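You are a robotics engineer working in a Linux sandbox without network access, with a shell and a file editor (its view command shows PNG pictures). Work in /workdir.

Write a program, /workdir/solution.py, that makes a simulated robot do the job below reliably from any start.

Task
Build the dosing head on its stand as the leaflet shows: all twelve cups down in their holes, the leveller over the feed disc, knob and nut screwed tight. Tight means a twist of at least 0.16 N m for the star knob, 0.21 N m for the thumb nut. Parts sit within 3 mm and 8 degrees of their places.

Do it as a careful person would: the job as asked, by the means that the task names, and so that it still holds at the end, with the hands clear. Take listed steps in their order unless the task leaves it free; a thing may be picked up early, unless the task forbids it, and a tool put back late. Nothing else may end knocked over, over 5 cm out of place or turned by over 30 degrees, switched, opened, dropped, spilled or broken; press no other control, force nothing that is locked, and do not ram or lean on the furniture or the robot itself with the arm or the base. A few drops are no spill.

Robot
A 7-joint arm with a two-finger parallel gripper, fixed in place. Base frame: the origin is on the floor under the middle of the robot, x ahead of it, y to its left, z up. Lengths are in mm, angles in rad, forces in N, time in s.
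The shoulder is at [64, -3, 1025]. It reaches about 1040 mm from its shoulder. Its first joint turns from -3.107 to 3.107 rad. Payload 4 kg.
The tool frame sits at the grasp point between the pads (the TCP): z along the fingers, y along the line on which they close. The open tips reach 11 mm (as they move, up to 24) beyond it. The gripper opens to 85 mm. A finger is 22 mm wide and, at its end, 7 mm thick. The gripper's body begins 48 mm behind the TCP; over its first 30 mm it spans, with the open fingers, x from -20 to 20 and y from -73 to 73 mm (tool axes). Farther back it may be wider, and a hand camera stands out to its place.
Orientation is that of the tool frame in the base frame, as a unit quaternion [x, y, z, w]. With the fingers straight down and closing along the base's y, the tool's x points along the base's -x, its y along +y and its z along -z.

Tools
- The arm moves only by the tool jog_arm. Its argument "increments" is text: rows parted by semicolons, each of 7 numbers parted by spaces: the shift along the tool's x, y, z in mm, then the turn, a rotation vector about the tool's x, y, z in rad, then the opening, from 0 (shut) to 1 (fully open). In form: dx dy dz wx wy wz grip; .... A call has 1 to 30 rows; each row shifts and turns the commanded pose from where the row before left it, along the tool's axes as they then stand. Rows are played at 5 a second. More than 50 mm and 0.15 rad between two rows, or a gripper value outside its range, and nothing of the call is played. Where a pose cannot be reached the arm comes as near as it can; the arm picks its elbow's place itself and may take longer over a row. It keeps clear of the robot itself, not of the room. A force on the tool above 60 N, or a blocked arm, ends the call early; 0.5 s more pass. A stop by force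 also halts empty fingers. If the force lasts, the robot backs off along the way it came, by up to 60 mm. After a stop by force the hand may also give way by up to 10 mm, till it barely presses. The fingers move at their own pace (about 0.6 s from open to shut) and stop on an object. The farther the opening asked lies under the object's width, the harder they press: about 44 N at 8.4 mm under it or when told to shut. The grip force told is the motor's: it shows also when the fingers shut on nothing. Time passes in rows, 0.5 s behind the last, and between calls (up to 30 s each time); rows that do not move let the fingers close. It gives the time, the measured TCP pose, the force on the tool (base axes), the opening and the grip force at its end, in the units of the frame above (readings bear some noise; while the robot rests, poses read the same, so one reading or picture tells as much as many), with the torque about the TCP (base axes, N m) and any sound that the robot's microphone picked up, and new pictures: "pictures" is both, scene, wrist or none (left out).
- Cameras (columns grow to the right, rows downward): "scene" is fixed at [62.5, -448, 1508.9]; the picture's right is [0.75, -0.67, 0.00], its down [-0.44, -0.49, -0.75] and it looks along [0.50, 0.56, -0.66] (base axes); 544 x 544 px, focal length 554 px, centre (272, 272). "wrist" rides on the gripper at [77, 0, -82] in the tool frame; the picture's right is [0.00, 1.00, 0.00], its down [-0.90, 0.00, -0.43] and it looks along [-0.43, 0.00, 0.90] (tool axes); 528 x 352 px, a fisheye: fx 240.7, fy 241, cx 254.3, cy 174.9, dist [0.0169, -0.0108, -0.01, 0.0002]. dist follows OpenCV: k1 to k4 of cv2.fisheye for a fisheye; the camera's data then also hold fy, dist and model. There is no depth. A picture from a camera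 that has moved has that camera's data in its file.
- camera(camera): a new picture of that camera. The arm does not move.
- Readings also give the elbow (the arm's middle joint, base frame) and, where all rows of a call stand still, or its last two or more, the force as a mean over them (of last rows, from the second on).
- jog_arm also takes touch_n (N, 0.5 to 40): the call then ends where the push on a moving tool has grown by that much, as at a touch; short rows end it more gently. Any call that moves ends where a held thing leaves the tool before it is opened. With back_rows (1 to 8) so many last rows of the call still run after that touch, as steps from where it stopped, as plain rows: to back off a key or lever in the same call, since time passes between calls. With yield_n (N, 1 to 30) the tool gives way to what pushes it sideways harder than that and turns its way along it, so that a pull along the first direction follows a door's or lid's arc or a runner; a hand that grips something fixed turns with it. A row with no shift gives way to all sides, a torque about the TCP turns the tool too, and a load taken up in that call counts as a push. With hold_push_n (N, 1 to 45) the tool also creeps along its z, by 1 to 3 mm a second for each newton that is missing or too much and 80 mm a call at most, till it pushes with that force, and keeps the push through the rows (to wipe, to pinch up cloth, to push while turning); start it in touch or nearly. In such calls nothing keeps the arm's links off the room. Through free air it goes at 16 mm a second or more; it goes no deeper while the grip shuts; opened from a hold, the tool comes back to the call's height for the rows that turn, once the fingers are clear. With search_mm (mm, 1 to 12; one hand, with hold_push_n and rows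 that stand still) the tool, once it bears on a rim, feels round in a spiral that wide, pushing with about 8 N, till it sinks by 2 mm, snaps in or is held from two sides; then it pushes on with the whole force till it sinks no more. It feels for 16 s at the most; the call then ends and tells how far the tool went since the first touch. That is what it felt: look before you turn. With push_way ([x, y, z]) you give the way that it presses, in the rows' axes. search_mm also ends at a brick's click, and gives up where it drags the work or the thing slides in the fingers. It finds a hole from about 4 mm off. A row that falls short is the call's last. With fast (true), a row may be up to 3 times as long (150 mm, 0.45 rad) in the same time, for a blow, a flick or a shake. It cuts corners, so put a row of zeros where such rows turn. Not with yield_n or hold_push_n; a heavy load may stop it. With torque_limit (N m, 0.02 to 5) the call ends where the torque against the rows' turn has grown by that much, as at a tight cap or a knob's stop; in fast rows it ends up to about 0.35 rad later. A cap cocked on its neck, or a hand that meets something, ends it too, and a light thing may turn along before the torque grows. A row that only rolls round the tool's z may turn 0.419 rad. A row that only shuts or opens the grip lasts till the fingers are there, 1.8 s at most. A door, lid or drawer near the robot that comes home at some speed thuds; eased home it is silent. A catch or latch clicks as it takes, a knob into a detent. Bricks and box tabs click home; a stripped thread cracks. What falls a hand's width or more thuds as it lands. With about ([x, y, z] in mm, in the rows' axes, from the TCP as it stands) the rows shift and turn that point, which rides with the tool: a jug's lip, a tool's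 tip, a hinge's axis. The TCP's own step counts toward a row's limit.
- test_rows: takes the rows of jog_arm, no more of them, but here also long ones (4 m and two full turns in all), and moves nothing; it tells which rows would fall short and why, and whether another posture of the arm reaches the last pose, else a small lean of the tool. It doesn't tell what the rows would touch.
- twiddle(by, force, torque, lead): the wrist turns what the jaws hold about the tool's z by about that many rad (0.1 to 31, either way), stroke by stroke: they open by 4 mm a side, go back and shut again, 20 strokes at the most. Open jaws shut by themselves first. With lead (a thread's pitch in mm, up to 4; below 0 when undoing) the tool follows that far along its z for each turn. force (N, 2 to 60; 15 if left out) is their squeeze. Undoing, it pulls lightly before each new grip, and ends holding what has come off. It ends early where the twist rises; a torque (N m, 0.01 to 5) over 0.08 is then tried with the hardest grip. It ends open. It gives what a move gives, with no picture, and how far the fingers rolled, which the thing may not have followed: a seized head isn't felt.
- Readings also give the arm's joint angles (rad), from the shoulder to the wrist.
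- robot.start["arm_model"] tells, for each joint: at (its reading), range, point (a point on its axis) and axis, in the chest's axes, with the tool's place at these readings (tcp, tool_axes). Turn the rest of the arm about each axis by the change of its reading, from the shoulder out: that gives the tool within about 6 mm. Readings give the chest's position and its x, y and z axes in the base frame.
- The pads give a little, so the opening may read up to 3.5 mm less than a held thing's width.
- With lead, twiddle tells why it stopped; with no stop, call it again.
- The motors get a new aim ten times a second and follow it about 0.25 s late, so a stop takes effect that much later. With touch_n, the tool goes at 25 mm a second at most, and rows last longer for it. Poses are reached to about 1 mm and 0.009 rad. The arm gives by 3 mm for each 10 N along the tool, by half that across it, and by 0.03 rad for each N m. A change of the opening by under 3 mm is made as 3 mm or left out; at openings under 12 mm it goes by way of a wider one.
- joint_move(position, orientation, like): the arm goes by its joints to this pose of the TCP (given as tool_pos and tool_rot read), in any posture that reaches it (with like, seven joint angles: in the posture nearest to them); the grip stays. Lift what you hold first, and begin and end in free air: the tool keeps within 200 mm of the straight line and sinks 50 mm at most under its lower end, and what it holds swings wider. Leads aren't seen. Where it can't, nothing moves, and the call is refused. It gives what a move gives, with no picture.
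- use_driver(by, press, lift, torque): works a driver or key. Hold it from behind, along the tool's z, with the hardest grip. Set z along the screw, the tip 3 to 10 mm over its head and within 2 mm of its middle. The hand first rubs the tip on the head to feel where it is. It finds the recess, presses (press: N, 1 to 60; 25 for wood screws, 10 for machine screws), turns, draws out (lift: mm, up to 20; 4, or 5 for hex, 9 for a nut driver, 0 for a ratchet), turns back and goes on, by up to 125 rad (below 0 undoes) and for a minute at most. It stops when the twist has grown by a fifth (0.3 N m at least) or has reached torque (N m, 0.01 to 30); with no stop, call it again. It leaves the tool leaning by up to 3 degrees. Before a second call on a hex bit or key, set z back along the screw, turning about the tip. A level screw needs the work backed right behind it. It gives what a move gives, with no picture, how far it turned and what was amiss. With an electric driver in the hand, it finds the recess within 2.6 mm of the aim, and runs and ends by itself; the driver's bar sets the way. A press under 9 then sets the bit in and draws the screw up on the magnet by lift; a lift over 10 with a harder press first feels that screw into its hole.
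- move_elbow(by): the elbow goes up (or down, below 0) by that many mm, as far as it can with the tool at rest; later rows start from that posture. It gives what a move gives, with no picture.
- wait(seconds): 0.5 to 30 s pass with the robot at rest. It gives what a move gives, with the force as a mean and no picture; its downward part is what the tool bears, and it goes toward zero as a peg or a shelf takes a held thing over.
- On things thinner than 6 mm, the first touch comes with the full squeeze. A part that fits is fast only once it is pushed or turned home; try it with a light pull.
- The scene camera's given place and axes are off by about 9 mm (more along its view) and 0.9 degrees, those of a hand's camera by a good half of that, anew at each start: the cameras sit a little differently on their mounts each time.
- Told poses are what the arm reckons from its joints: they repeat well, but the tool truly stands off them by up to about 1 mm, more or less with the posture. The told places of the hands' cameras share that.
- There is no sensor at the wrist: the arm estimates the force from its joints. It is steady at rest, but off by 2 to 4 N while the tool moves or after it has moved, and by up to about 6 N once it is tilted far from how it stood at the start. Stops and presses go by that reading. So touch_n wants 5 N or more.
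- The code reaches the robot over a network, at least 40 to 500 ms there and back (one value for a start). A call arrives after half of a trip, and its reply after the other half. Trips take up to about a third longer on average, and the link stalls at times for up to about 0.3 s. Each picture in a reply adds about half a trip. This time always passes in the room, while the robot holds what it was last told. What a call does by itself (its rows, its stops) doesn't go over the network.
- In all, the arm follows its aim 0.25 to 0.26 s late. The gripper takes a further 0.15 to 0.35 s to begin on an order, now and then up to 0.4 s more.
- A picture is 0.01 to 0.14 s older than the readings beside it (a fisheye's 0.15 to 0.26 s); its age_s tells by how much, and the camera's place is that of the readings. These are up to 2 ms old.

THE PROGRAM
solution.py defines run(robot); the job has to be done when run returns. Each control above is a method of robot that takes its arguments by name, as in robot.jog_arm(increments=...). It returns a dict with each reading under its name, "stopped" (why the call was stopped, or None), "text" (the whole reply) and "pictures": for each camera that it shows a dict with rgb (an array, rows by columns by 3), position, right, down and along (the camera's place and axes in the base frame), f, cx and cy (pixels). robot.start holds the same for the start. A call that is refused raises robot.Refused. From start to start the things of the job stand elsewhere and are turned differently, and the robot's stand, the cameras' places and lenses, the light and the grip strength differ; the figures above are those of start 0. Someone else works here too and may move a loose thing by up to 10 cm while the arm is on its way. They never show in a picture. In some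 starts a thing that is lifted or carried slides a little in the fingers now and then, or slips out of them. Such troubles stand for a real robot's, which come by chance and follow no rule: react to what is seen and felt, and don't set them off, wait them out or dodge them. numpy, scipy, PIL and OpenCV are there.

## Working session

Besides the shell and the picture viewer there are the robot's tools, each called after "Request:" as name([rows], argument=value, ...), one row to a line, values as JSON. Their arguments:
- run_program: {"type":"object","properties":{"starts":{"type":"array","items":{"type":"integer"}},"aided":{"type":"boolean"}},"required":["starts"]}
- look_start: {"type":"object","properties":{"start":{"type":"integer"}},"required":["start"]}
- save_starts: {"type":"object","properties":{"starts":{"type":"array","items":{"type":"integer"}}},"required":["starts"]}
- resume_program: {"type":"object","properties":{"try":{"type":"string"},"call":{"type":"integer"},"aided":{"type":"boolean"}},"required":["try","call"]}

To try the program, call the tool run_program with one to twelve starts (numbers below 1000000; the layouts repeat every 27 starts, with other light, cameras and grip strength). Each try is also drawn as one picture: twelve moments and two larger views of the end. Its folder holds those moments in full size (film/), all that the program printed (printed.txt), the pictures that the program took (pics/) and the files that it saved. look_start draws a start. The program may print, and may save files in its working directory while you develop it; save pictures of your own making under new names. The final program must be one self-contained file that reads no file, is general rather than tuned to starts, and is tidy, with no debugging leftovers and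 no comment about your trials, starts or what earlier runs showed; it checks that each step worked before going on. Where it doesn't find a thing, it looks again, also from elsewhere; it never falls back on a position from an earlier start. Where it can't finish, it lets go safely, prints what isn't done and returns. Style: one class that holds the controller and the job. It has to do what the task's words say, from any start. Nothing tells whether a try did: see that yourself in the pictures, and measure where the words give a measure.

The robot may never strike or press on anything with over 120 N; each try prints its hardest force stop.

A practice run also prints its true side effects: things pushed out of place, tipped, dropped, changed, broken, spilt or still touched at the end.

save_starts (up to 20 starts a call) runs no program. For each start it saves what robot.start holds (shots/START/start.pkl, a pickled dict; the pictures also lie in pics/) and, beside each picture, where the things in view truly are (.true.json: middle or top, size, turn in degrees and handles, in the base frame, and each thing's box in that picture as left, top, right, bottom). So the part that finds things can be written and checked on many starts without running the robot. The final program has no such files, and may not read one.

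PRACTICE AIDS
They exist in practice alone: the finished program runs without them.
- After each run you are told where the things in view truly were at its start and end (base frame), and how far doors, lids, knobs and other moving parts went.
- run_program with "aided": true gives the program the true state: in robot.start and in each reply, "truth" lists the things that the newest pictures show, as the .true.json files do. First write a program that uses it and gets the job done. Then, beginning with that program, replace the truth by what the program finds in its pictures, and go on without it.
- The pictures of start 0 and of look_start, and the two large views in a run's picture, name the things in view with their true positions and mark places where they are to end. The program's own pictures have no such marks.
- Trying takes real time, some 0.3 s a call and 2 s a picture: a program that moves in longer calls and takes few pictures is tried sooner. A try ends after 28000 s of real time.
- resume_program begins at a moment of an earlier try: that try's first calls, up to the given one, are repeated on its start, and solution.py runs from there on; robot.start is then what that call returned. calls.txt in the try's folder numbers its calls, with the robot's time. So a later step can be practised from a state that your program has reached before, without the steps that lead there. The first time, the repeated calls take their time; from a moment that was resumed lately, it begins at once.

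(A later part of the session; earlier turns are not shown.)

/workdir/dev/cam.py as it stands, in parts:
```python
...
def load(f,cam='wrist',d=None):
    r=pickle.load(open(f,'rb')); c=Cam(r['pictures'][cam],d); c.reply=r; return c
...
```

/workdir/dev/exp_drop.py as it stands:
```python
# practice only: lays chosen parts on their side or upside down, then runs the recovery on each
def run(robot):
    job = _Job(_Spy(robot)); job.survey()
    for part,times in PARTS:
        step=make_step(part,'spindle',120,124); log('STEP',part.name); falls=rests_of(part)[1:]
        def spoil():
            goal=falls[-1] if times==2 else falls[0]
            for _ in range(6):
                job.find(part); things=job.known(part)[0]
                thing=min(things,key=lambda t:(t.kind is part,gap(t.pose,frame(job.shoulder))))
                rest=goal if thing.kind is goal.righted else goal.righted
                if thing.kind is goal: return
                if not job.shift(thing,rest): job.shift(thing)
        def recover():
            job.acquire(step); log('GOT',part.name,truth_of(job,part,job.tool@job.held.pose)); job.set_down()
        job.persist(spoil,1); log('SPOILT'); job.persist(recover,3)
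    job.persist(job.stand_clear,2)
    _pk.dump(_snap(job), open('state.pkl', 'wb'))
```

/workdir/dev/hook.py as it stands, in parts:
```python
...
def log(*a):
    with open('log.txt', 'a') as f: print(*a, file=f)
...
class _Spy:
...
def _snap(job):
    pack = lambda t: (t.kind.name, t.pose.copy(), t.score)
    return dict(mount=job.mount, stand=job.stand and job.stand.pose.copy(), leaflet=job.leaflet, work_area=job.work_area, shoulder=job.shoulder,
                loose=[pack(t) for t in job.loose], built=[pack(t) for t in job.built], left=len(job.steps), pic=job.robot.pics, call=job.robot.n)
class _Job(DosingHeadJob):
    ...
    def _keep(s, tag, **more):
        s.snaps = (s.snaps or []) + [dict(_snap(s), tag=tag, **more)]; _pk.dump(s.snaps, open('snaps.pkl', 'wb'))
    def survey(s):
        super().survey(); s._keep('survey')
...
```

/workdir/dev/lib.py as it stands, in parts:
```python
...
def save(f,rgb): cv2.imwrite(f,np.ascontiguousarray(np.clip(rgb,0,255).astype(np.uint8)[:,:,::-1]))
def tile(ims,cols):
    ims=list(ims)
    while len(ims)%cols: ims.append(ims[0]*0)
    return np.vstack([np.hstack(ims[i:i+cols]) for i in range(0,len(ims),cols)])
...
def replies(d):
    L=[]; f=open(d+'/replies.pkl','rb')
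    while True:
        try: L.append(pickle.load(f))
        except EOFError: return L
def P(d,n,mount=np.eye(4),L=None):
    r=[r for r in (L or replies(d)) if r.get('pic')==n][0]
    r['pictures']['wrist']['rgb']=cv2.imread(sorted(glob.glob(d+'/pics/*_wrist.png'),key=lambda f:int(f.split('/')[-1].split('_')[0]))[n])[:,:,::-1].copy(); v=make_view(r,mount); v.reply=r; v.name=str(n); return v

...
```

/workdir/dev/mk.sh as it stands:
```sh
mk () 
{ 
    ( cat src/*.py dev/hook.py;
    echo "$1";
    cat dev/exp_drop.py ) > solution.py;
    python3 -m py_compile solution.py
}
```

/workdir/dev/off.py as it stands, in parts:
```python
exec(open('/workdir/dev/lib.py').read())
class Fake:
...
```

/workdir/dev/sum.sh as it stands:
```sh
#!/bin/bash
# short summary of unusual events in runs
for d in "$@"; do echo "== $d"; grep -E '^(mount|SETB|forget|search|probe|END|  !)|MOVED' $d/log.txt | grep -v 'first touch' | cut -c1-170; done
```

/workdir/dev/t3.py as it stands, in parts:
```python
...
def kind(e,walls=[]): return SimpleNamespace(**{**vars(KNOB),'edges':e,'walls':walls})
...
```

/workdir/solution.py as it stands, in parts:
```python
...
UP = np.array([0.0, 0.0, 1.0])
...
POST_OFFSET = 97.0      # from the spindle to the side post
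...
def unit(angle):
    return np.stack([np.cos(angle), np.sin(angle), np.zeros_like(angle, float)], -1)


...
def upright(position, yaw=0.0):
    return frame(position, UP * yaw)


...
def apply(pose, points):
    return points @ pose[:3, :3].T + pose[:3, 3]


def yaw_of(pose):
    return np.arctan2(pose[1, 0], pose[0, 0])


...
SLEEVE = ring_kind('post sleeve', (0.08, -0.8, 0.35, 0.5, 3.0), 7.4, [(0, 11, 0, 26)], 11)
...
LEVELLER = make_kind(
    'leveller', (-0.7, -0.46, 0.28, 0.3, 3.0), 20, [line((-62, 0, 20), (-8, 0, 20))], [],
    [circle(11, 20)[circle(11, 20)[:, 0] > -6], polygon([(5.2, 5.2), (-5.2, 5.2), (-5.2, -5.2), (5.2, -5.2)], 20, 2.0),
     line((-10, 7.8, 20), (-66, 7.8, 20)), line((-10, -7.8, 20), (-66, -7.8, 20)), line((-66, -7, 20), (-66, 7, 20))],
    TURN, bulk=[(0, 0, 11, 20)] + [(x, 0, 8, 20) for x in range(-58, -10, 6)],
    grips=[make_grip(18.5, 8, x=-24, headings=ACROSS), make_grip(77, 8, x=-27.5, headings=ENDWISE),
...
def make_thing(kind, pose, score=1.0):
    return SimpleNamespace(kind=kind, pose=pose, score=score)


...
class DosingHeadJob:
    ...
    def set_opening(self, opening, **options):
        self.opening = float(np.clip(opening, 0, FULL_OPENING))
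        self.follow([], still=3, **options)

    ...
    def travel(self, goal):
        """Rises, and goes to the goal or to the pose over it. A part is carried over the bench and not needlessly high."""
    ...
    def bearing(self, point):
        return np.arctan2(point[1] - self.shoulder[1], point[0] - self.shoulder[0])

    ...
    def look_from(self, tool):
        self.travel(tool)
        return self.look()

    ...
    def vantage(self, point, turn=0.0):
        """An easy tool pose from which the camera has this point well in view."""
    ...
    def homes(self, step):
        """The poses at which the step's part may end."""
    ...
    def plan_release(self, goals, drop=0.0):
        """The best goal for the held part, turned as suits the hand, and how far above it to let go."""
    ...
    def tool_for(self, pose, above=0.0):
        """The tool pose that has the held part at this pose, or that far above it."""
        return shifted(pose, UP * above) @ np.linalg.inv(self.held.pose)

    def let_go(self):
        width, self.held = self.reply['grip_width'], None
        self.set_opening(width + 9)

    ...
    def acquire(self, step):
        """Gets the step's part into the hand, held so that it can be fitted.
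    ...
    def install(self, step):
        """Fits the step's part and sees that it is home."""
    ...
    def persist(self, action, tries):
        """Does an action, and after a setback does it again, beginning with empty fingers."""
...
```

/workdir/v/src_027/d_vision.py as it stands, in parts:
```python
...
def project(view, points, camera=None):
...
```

```bash
cd /workdir && cat > dev/exp_over.py <<'E'
# practice only: lets parts go over the stand and records where they end
def run(robot):
    job = _Job(_Spy(robot)); job.survey(); rng=np.random.default_rng(int(abs(robot.start['tool_pos'][0]*10+job.stand.pose[0,3]*100)))
    stage=int(job.stand.pose[1,3]*100)%2 if STAGE is None else STAGE
    keep=(4,12)[stage]
    for _ in range(keep): job.persist(lambda: job.install(job.steps[0]),4)
    def drop():
        step=job.steps[0]
        if step.kind is LEVELLER: job.built.append(make_thing(SLEEVE,upright(apply(job.stand.pose,np.array([POST_OFFSET,0,58.])))))
        job.acquire(step)
        if step.kind is LEVELLER: job.built.pop()
        home=job.plan_release(job.homes(step),step.drop)[0] if step.kind is not LEVELLER else upright(job.stand.pose[:3,3]+UP*84,yaw_of(job.stand.pose))
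        a=job.bearing(job.stand.pose[:3,3])+np.pi+rng.uniform(-2,2); at=upright(job.stand.pose[:3,3]+rng.uniform(30,68)*unit(a),yaw_of(home))
        job.travel(job.tool_for(at)); job.let_go(); job.set_opening(85); job.steps.pop(0)
        vs=[job.look_from(job.vantage(job.stand.pose[:3,3],t)) for t in (0,1.6,-1.6)]
        job._keep('over',n=3,part=step.kind.name)
        T={tuple(np.round(t['centre'])):t for r in [job.robot.truth] for t in r if step.kind.name in t['name']}
        log('OVER',step.kind.name,(at[:2,3]-job.stand.pose[:2,3]).round(),[((np.array(t['centre'])-job.stand.pose[:3,3]).round().tolist(),t.get('tilt')) for t in T.values()])
    for _ in range((4,8)[stage]): job.persist(drop,1)
    _pk.dump(_snap(job), open('state.pkl', 'wb'))
E
mko(){ (cat src/*.py dev/hook.py; echo "$1"; cat dev/exp_over.py) > solution.py; python3 -m py_compile solution.py; }; declare -f mko >> dev/mk.sh; mko "STAGE=0"
```

```text
(no output)
```

Request:
run_program(starts=[9,18,19], aided=true)

```text
start 9: the program ran to its end; ended at 389 s after 228 calls; force stops 0; side effects: none; picture: runs/028_start9/film.png
truly, at the start (base frame, mm): thrust bush middle [651.0, 524.0, 748.0], turned -131.0 degrees; cup disc middle [693.0, 353.0, 753.0], turned -88.0 degrees; wide cup middle [507.0, 219.0, 754.0], turned 114.0 degrees; wide cup middle [552.0, 448.0, 754.0], turned 48.0 degrees; wide cup middle [422.0, 223.0, 754.0], turned -1.0 degrees; wide cup middle [431.0, 395.0, 754.0], turned -143.0 degrees; wide cup middle [435.0, 307.0, 754.0], turned -113.0 degrees; wide cup middle [527.0, 530.0, 754.0], turned 17.0 degrees; dose spacer middle [578.0, 384.0, 746.0], turned -70.0 degrees; feed disc middle [669.0, -78.0, 752.0], turned -104.0 degrees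; narrow cup middle [462.0, -70.0, 763.0], turned -94.0 degrees; narrow cup middle [398.0, -172.0, 763.0], turned 70.0 degrees; narrow cup middle [522.0, -68.0, 763.0], turned -158.0 degrees; narrow cup middle [895.0, -166.0, 763.0], turned 39.0 degrees; narrow cup middle [509.0, 150.0, 763.0], turned -132.0 degrees; narrow cup middle [545.0, -275.0, 763.0], turned -69.0 degrees
truly, at the end (base frame, mm):

start 18: the program ran to its end; ended at 590 s after 282 calls; force stops 0; side effects: none; picture: runs/028_start18/film.png
truly, at the start (base frame, mm): thrust bush middle [463.0, 679.0, 748.0], turned -14.0 degrees; cup disc middle [718.0, 531.0, 753.0], turned -128.0 degrees; wide cup middle [492.0, 36.0, 754.0], turned -28.0 degrees; wide cup middle [523.0, 347.0, 754.0], turned 40.0 degrees; wide cup middle [467.0, 446.0, 754.0], turned -8.0 degrees; wide cup middle [462.0, 537.0, 754.0], turned -148.0 degrees; wide cup middle [368.0, 555.0, 754.0], turned 69.0 degrees; wide cup middle [404.0, 443.0, 754.0], turned -125.0 degrees; dose spacer middle [442.0, 280.0, 746.0], turned 172.0 degrees; feed disc middle [651.0, -22.0, 752.0], turned -100.0 degrees; narrow cup middle [417.0, -54.0, 763.0], turned 49.0 degrees; narrow cup middle [387.0, 11.0, 763.0], turned -51.0 degrees; narrow cup middle [493.0, -302.0, 763.0], turned 47.0 degrees; narrow cup middle [388.0, 89.0, 763.0], turned -80.0 degrees; narrow cup middle [464.0, -115.0, 763.0], turned -127.0 degrees; narrow cup middle [766.0, -174.0, 763.0], turned -161.0 degrees
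truly, at the end (base frame, mm): cup disc middle [615.0, 210.0, 787.0], turned 150.0 degrees; wide cup middle [496.0, 68.0, 758.0], turned -4.0 degrees; wide cup middle [577.0, 242.0, 796.0], turned 132.0 degrees; wide cup middle [562.0, 210.0, 773.0], turned 5.0 degrees; wide cup middle [667.0, 210.0, 773.0], turned -154.0 degrees; wide cup middle [579.0, 245.0, 824.0], turned -168.0 degrees; wide cup middle [603.0, 147.0, 796.0], turned -69.0 degrees; dose spacer middle [442.0, 280.0, 746.0], turned 172.0 degrees; feed disc middle [651.0, -22.0, 752.0], turned -100.0 degrees; narrow cup middle [417.0, -54.0, 763.0], turned 49.0 degrees; narrow cup middle [387.0, 11.0, 763.0], turned -51.0 degrees; narrow cup middle [493.0, -302.0, 763.0], turned 47.0 degrees; narrow cup middle [388.0, 89.0, 763.0], turned -80.0 degrees; narrow cup middle [464.0, -115.0, 763.0], turned -127.0 degrees; narrow cup middle [766.0, -174.0, 763.0], turned -161.0 degrees; post sleeve middle [379.0, 339.0, 753.0], turned -57.0 degrees
Setback: the wide cup slipped out of the fingers.
Setback: the wide cup slipped out of the fingers.
Setback: the wide cup slipped out of the fingers.

start 19: the program ran to its end; ended at 444 s after 226 calls; force stops 0; side effects: none; picture: runs/028_start19/film.png
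truly, at the start (base frame, mm): thrust bush middle [452.0, 265.0, 748.0], turned -115.0 degrees; cup disc middle [617.0, 371.0, 753.0], turned 92.0 degrees; wide cup middle [730.0, 204.0, 754.0], turned 50.0 degrees; wide cup middle [537.0, 588.0, 754.0], turned 117.0 degrees; wide cup middle [426.0, 481.0, 754.0], turned -98.0 degrees; wide cup middle [439.0, 389.0, 754.0], turned 100.0 degrees; wide cup middle [649.0, 512.0, 754.0], turned 23.0 degrees; wide cup middle [518.0, 698.0, 754.0], turned -145.0 degrees; dose spacer middle [419.0, 171.0, 746.0], turned -176.0 degrees; feed disc middle [621.0, -13.0, 752.0], turned -103.0 degrees; narrow cup middle [423.0, -194.0, 763.0], turned -50.0 degrees; narrow cup middle [386.0, 115.0, 763.0], turned -145.0 degrees; narrow cup middle [775.0, -134.0, 763.0], turned -116.0 degrees; narrow cup middle [486.0, 186.0, 763.0], turned -54.0 degrees; narrow cup middle [448.0, 75.0, 763.0], turned -46.0 degrees; narrow cup middle [594.0, -191.0, 763.0], turned -63.0 degrees
truly, at the end (base frame, mm): cup disc middle [615.0, 210.0, 787.0], turned 90.0 degrees; wide cup middle [561.0, 187.0, 798.0], turned 60.0 degrees; wide cup middle [589.0, 163.0, 788.0], turned 84.0 degrees; wide cup middle [636.0, 144.0, 796.0], turned -178.0 degrees; wide cup middle [572.0, 226.0, 801.0], turned 47.0 degrees; wide cup middle [589.0, 255.0, 773.0], turned -61.0 degrees; wide cup middle [564.0, 210.0, 772.0], turned 108.0 degrees; dose spacer middle [419.0, 171.0, 746.0], turned -176.0 degrees; feed disc middle [621.0, -13.0, 752.0], turned -103.0 degrees; narrow cup middle [423.0, -194.0, 763.0], turned -50.0 degrees; narrow cup middle [386.0, 115.0, 763.0], turned -145.0 degrees; narrow cup middle [775.0, -134.0, 763.0], turned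 -116.0 degrees; narrow cup middle [486.0, 186.0, 763.0], turned -54.0 degrees; narrow cup middle [448.0, 75.0, 763.0], turned -46.0 degrees; narrow cup middle [594.0, -191.0, 763.0], turned -63.0 degrees; post sleeve middle [514.0, -175.0, 753.0], turned -60.0 degrees
```

```bash
cd /workdir && source dev/mk.sh && grep -h OVER runs/028_*/log.txt | cut -c1-330; dev/sum.sh runs/028_start18; mko "STAGE=1"; python3 - <<'E'
exec(open('/workdir/dev/lib.py').read())
ims=[]
for d in sorted(glob.glob('runs/028_*')):
    L=replies(d); SS=[S for S in pickle.load(open(d+'/snaps.pkl','rb')) if S['tag']=='over']
    for S in SS[:4]:
        v=P(d,S['pic']-2,S['mount'],L); c=project(v,(S['stand'][:3,3]+UP*40)[None])[0]
        ims.append(cv2.warpAffine(v.image,np.array([[1.6,0,160-c[0]*1.6],[0,1.6,160-c[1]*1.6]]),(320,320),flags=cv2.INTER_CUBIC))
save('/tmp/a.png',tile(ims,4))
E
```

```text
OVER wide cup [-38.  33.] [([-123.0, -174.0, 14.0], 0), ([-38.0, 33.0, 56.0], 0), ([-52.0, -1.0, 33.0], 0), ([52.0, 1.0, 33.0], 0), ([-59.0, -388.0, 14.0], 0), ([-211.0, 233.0, 14.0], 0)]
OVER wide cup [-14. -62.] [([-123.0, -174.0, 14.0], 0), ([-38.0, 32.0, 56.0], 0), ([-53.0, -0.0, 33.0], 0), ([52.0, -0.0, 33.0], 0), ([-59.0, -388.0, 14.0], 0), ([-12.0, -64.0, 56.0], 0)]
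OVER wide cup [-33.  34.] [([-123.0, -174.0, 14.0], 0), ([-38.0, 32.0, 56.0], 0), ([-53.0, -0.0, 33.0], 0), ([52.0, -0.0, 33.0], 0), ([-36.0, 35.0, 84.0], 0), ([-12.0, -63.0, 56.0], 0)]
OVER wide cup [-27. -41.] [([115.0, -6.0, 14.0], 0), ([-25.0, -48.0, 50.0], 46), ([-189.0, 271.0, 14.0], 0), ([-176.0, 179.0, 14.0], 0), ([-26.0, 44.0, 33.0], 1), ([-52.0, -1.0, 32.0], 1)]
OVER wide cup [-49. -18.] [([-52.0, -23.0, 58.0], 14), ([-25.0, -47.0, 50.0], 46), ([-189.0, 271.0, 14.0], 0), ([-176.0, 179.0, 14.0], 0), ([-26.0, 44.0, 33.0], 1), ([-52.0, 1.0, 32.0], 1)]
OVER wide cup [ 22. -64.] [([-53.0, -23.0, 59.0], 15), ([-26.0, -47.0, 48.0], 39), ([24.0, -66.0, 56.0], 1), ([-176.0, 179.0, 14.0], 0), ([-25.0, 44.0, 33.0], 1), ([-51.0, -0.0, 33.0], 1)]
OVER wide cup [-33.  23.] [([-54.0, -23.0, 58.0], 15), ([-26.0, -47.0, 48.0], 35), ([21.0, -66.0, 56.0], 1), ([-43.0, 16.0, 61.0], 1), ([-26.0, 45.0, 33.0], 1), ([-51.0, -0.0, 32.0], 1)]
OVER wide cup [-51.  30.] [([-158.0, 59.0, 14.0], 0), ([-52.0, 0.0, 33.0], 0), ([-243.0, 63.0, 14.0], 0), ([-50.0, 34.0, 56.0], 0), ([-230.0, 147.0, 14.0], 0), ([52.0, 0.0, 33.0], 0)]
OVER wide cup [-10.  32.] [([-9.0, 33.0, 56.0], 0), ([-51.0, -1.0, 33.0], 0), ([-243.0, 63.0, 14.0], 0), ([-50.0, 34.0, 56.0], 0), ([-230.0, 147.0, 14.0], 0), ([52.0, 0.0, 33.0], 0)]
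OVER wide cup [-15. -34.] [([-11.0, 33.0, 56.0], 0), ([-51.0, 0.0, 33.0], 0), ([-243.0, 63.0, 14.0], 0), ([-49.0, 33.0, 56.0], 0), ([-15.0, -35.0, 56.0], 0), ([52.0, 1.0, 33.0], 0)]
OVER wide cup [-7. 39.] []
== runs/028_start18
mount 45 [-2.54  3.7  -1.91] [614.04 210.35]
  ! call 127 246.1 [439.4, 430.8, 843.9] 0.0 ['stopped in row 5: the held thing left the tool; the commanded pose is now the measured one']
SETBACK the wide cup slipped out of the fingers
  ! call 172 359.6 [553.2, -170.0, 839.0] 0.0 ['stopped in row 2: the held thing left the tool; the commanded pose is now the measured one']
SETBACK the wide cup slipped out of the fingers
  ! call 282 589.8 [491.3, 35.8, 899.1] 0.0 ['stopped in row 4: the held thing left the tool; the commanded pose is now the measured one']
SETBACK the wide cup slipped out of the fingers
```

View /tmp/a.png

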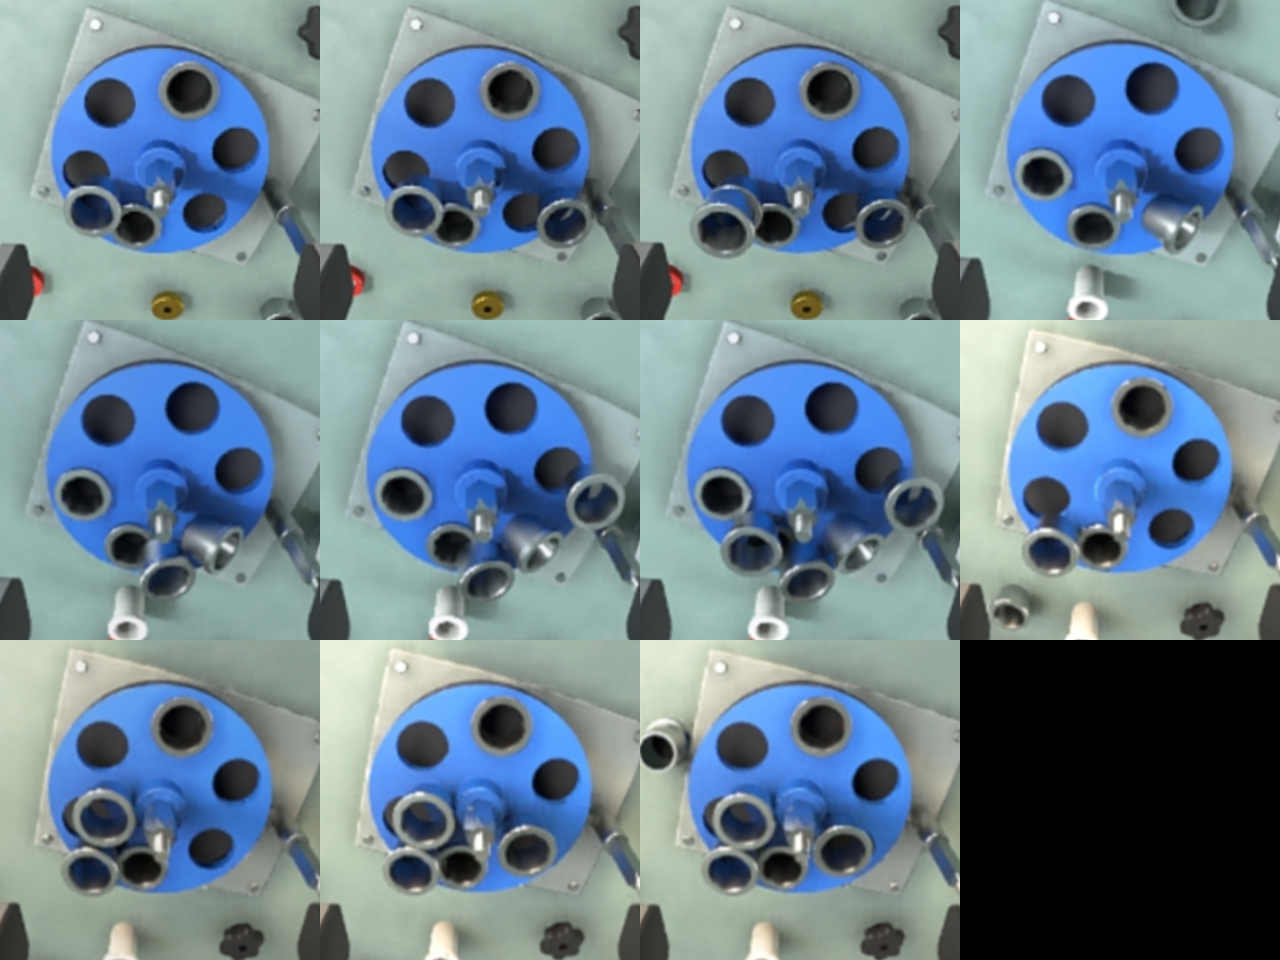

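Request:
run_program(starts=[9,18,19], aided=true)

```text
start 9: the program crashed; ended at 807 s after 494 calls; force stops 0; side effects: none; picture: runs/029_start9/film.png
truly, at the start (base frame, mm): thrust bush middle [651.0, 524.0, 748.0], turned -131.0 degrees; cup disc middle [693.0, 353.0, 753.0], turned -88.0 degrees; wide cup middle [507.0, 219.0, 754.0], turned 114.0 degrees; wide cup middle [552.0, 448.0, 754.0], turned 48.0 degrees; wide cup middle [422.0, 223.0, 754.0], turned -1.0 degrees; wide cup middle [431.0, 395.0, 754.0], turned -143.0 degrees; wide cup middle [435.0, 307.0, 754.0], turned -113.0 degrees; wide cup middle [527.0, 530.0, 754.0], turned 17.0 degrees; dose spacer middle [578.0, 384.0, 746.0], turned -70.0 degrees; feed disc middle [669.0, -78.0, 752.0], turned -104.0 degrees; narrow cup middle [462.0, -70.0, 763.0], turned -94.0 degrees; narrow cup middle [398.0, -172.0, 763.0], turned 70.0 degrees; narrow cup middle [522.0, -68.0, 763.0], turned -158.0 degrees; narrow cup middle [895.0, -166.0, 763.0], turned 39.0 degrees; narrow cup middle [509.0, 150.0, 763.0], turned -132.0 degrees; narrow cup middle [545.0, -275.0, 763.0], turned -69.0 degrees
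truly, at the end (base frame, mm): cup disc middle [665.0, 160.0, 787.0], turned -90.0 degrees; wide cup middle [640.0, 114.0, 773.0], turned -158.0 degrees; wide cup middle [613.0, 160.0, 773.0], turned 75.0 degrees; wide cup middle [691.0, 115.0, 773.0], turned -68.0 degrees; wide cup middle [717.0, 160.0, 773.0], turned -1.0 degrees; feed disc middle [665.0, 160.0, 824.0], turned -90.0 degrees; narrow cup middle [622.0, 166.0, 830.0], turned -123.0 degrees; narrow cup middle [643.0, 109.0, 838.0], turned 145.0 degrees; narrow cup middle [649.0, 212.0, 831.0], turned 152.0 degrees; narrow cup middle [692.0, 204.0, 800.0], turned 82.0 degrees; narrow cup middle [693.0, 127.0, 830.0], turned -175.0 degrees; narrow cup middle [640.0, 115.0, 799.0], turned -21.0 degrees; post sleeve middle [671.0, 102.0, 835.0], turned -168.0 degrees; leaf leveller middle [655.0, 147.0, 853.0], turned -81.0 degrees; star knob middle [631.0, 142.0, 837.0], turned 15.0 degrees; thumb nut middle [640.0, -213.0, 748.0], turned -173.0 degrees
Traceback (most recent call last):
  File "solution.py", line 1617, in run
    for _ in range((4,8)[stage]): job.persist(drop,1)
                                  ~~~~~~~~~~~^^^^^^^^
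  File "solution.py", line 1526, in persist
    action()
    ~~~~~~^^
  File "solution.py", line 1608, in drop
    job.acquire(step)
    ~~~~~~~~~~~^^^^^^
  File "solution.py", line 1370, in acquire
    plan = self.plan_grasp(thing, self.homes(step), step.drop, [0.0] if step.plumb else self.LEANS)
                                  ~~~~~~~~~~^^^^^^
  File "solution.py", line 1159, in homes
    axis = apply(stand, np.array([POST_OFFSET, 0, 0])) if step.kind is SLEEVE else self.latest(SLEEVE).pose[:3, 3]
                                                                                   ~~~~~~~~~~~^^^^^^^^
  File "solution.py", line 1148, in latest
    return [thing for thing in self.built if thing.kind is kind][-1]
           ~~~~~~~~~~~~~~~~~~~~~~~~~~~~~~~~~~~~~~~~~~~~~~~~~~~~~^^^^
IndexError: list index out of range

start 18: the program ran to its end; ended at 978 s after 498 calls; force stops 0; side effects: none; picture: runs/029_start18/film.png
truly, at the start (base frame, mm): thrust bush middle [463.0, 679.0, 748.0], turned -14.0 degrees; cup disc middle [718.0, 531.0, 753.0], turned -128.0 degrees; wide cup middle [492.0, 36.0, 754.0], turned -28.0 degrees; wide cup middle [523.0, 347.0, 754.0], turned 40.0 degrees; wide cup middle [467.0, 446.0, 754.0], turned -8.0 degrees; wide cup middle [462.0, 537.0, 754.0], turned -148.0 degrees; wide cup middle [368.0, 555.0, 754.0], turned 69.0 degrees; wide cup middle [404.0, 443.0, 754.0], turned -125.0 degrees; dose spacer middle [442.0, 280.0, 746.0], turned 172.0 degrees; feed disc middle [651.0, -22.0, 752.0], turned -100.0 degrees; narrow cup middle [417.0, -54.0, 763.0], turned 49.0 degrees; narrow cup middle [387.0, 11.0, 763.0], turned -51.0 degrees; narrow cup middle [493.0, -302.0, 763.0], turned 47.0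 degrees; narrow cup middle [388.0, 89.0, 763.0], turned -80.0 degrees; narrow cup middle [464.0, -115.0, 763.0], turned -127.0 degrees; narrow cup middle [766.0, -174.0, 763.0], turned -161.0 degrees
truly, at the end (base frame, mm): cup disc middle [615.0, 210.0, 787.0], turned 150.0 degrees; wide cup middle [563.0, 211.0, 773.0], turned 18.0 degrees; wide cup middle [590.0, 255.0, 773.0], turned -153.0 degrees; feed disc middle [615.0, 210.0, 824.0], turned -90.0 degrees; narrow cup middle [591.0, 169.0, 832.0], turned 26.0 degrees; narrow cup middle [630.0, 162.0, 832.0], turned 97.0 degrees; narrow cup middle [666.0, 209.0, 799.0], turned 95.0 degrees; narrow cup middle [558.0, 200.0, 831.0], turned -52.0 degrees; narrow cup middle [601.0, 259.0, 830.0], turned -76.0 degrees; narrow cup middle [642.0, 255.0, 799.0], turned -110.0 degrees; post sleeve middle [608.0, 237.0, 828.0], turned -69.0 degrees; leaf leveller middle [573.0, 238.0, 835.0], turned -56.0 degrees; star knob middle [437.0, 466.0, 751.0], turned -135.0 degrees; thumb nut middle [469.0, 146.0, 748.0], turned -155.0 degrees; dosing head leaflet middle [897.0, 147.0, 873.0], turned -91.0 degrees
Setback: the leveller slipped out of the fingers.

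start 19: the program crashed; ended at 874 s after 473 calls; force stops 0; side effects: none; picture: runs/029_start19/film.png
truly, at the start (base frame, mm): thrust bush middle [452.0, 265.0, 748.0], turned -115.0 degrees; cup disc middle [617.0, 371.0, 753.0], turned 92.0 degrees; wide cup middle [730.0, 204.0, 754.0], turned 50.0 degrees; wide cup middle [537.0, 588.0, 754.0], turned 117.0 degrees; wide cup middle [426.0, 481.0, 754.0], turned -98.0 degrees; wide cup middle [439.0, 389.0, 754.0], turned 100.0 degrees; wide cup middle [649.0, 512.0, 754.0], turned 23.0 degrees; wide cup middle [518.0, 698.0, 754.0], turned -145.0 degrees; dose spacer middle [419.0, 171.0, 746.0], turned -176.0 degrees; feed disc middle [621.0, -13.0, 752.0], turned -103.0 degrees; narrow cup middle [423.0, -194.0, 763.0], turned -50.0 degrees; narrow cup middle [386.0, 115.0, 763.0], turned -145.0 degrees; narrow cup middle [775.0, -134.0, 763.0], turned -116.0 degrees; narrow cup middle [486.0, 186.0, 763.0], turned -54.0 degrees; narrow cup middle [448.0, 75.0, 763.0], turned -46.0 degrees; narrow cup middle [594.0, -191.0, 763.0], turned -63.0 degrees
truly, at the end (base frame, mm): cup disc middle [615.0, 210.0, 787.0], turned 90.0 degrees; wide cup middle [642.0, 164.0, 773.0], turned 119.0 degrees; wide cup middle [589.0, 255.0, 773.0], turned -75.0 degrees; wide cup middle [563.0, 209.0, 773.0], turned 107.0 degrees; feed disc middle [615.0, 210.0, 824.0], turned -90.0 degrees; narrow cup middle [574.0, 208.0, 832.0], turned -62.0 degrees; narrow cup middle [635.0, 187.0, 841.0], turned -117.0 degrees; narrow cup middle [667.0, 210.0, 799.0], turned -127.0 degrees; narrow cup middle [786.0, 110.0, 754.0], turned 161.0 degrees; narrow cup middle [596.0, 247.0, 830.0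], turned 6.0 degrees; narrow cup middle [641.0, 255.0, 799.0], turned -12.0 degrees; post sleeve middle [465.0, 81.0, 750.0], turned 101.0 degrees; leaf leveller middle [459.0, 286.0, 750.0], turned -96.0 degrees; star knob middle [590.0, 165.0, 827.0], turned 178.0 degrees; thumb nut middle [487.0, -126.0, 748.0], turned 74.0 degrees; dosing head leaflet middle [899.0, 155.0, 873.0], turned -94.0 degrees
Traceback (most recent call last):
  File "solution.py", line 1617, in run
    for _ in range((4,8)[stage]): job.persist(drop,1)
                                  ~~~~~~~~~~~^^^^^^^^
  File "solution.py", line 1526, in persist
    action()
    ~~~~~~^^
  File "solution.py", line 1608, in drop
    job.acquire(step)
    ~~~~~~~~~~~^^^^^^
  File "solution.py", line 1370, in acquire
    plan = self.plan_grasp(thing, self.homes(step), step.drop, [0.0] if step.plumb else self.LEANS)
                                  ~~~~~~~~~~^^^^^^
  File "solution.py", line 1159, in homes
    axis = apply(stand, np.array([POST_OFFSET, 0, 0])) if step.kind is SLEEVE else self.latest(SLEEVE).pose[:3, 3]
                                                                                   ~~~~~~~~~~~^^^^^^^^
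  File "solution.py", line 1148, in latest
    return [thing for thing in self.built if thing.kind is kind][-1]
           ~~~~~~~~~~~~~~~~~~~~~~~~~~~~~~~~~~~~~~~~~~~~~~~~~~~~~^^^^
IndexError: list index out of range
```

```bash
cd /workdir
grep -h OVER runs/029_*/log.txt | sed -E 's/\(\[[-0-9., ]*, (59|60|23|33).0\], [0-9]+\),? ?//g' | cut -c1-230; grep -B12 -A3 'SETBACK' runs/029_start18/log.txt | grep -v '\[pic' | cut -c1-200;  python3 - <<'E'
exec(open('/workdir/dev/lib.py').read())
ims=[]
for d in sorted(glob.glob('runs/029_*')):
    L=replies(d); SS=[S for S in pickle.load(open(d+'/snaps.pkl','rb')) if S['tag']=='over']
    for S in [SS[0],SS[1],SS[3],SS[-1]]:
        v=P(d,S['pic']-2,S['mount'],L); c=project(v,(S['stand'][:3,3]+UP*80)[None])[0]
        ims.append(cv2.warpAffine(v.image,np.array([[1.4,0,160-c[0]*1.4],[0,1.4,160-c[1]*1.4]]),(320,320),flags=cv2.INTER_CUBIC))
save('/tmp/a.png',tile(ims,4))
E
```

```text
OVER narrow cup [-38.  33.] [([-37.0, 31.0, 101.0], 0), ]
OVER narrow cup [-14. -62.] [([-24.0, -41.0, 92.0], 85), ([-37.0, 31.0, 101.0], 0), ]
OVER narrow cup [-33.  34.] [([-24.0, -41.0, 92.0], 85), ([-55.0, -12.0, 91.0], 58), ([-17.0, 51.0, 91.0], 59), ]
OVER narrow cup [-25. -17.] [([-25.0, -41.0, 92.0], 85), ([15.0, -49.0, 92.0], 86), ([-56.0, -12.0, 91.0], 58), ([-17.0, 51.0, 91.0], 59), ]
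OVER star knob [-44.  48.] []
OVER post sleeve [-36.  11.] []
OVER leveller [-32.  -9.] []
OVER narrow cup [ 23. -26.] [([171.0, -100.0, 14.0], 85), ]
OVER narrow cup [-63. -16.] [([-44.0, -10.0, 92.0], 85), ([171.0, -100.0, 14.0], 85), ]
OVER narrow cup [-35.  56.] [([-45.0, -7.0, 92.0], 85), ([171.0, -100.0, 14.0], 85), ([-21.0, 36.0, 90.0], 81), ]
OVER narrow cup [ 20. -24.] [([-45.0, -7.0, 92.0], 85), ([20.0, -23.0, 101.0], 0), ([171.0, -100.0, 14.0], 85), ([-21.0, 36.0, 90.0], 81), ]
OVER star knob [-20. -46.] []
OVER post sleeve [-64. -22.] []
OVER leveller [-57.  21.] []
OVER narrow cup [ 26. -51.] [([28.0, -33.0, 90.0], 80), ]
OVER narrow cup [-27.  43.] [([-17.0, 53.0, 91.0], 57), ([28.0, -33.0, 90.0], 80), ]
OVER narrow cup [-62.  -4.] [([-41.0, 5.0, 92.0], 52), ([-17.0, 53.0, 91.0], 57), ([28.0, -33.0, 90.0], 80), ]
OVER narrow cup [ 18. -38.] [([-41.0, 5.0, 92.0], 51), ([-20.0, -53.0, 98.0], 81), ([-17.0, 53.0, 91.0], 57), ([27.0, -33.0, 90.0], 79), ]
OVER star knob [-34.   2.] []
OVER post sleeve [-17. -28.] []
OVER leveller [-15. -49.] []
OVER post sleeve [-36.  11.] []
plan leveller 1.9 (0.0, 18.5, 8)
seen [('leveller', [674.6, -218.0], 0.79)]
sure leveller 0.87
close [-0.3   0.71] 0.87 [-3.17  4.3  -1.83]
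grasp [-0.08 -0.09 23.9 ] [-0.03 -0.04 23.9 ] [0.89] 16.0
route 3.8 14 136.0 26
  ! call 467 881.0 [667.1, -67.7, 909.1] 0.0 ['heard: thud', 'stopped in row 11: the held thing left the tool; the commanded pose is now the measured one']
SETBACK the leveller slipped out of the fingers
```

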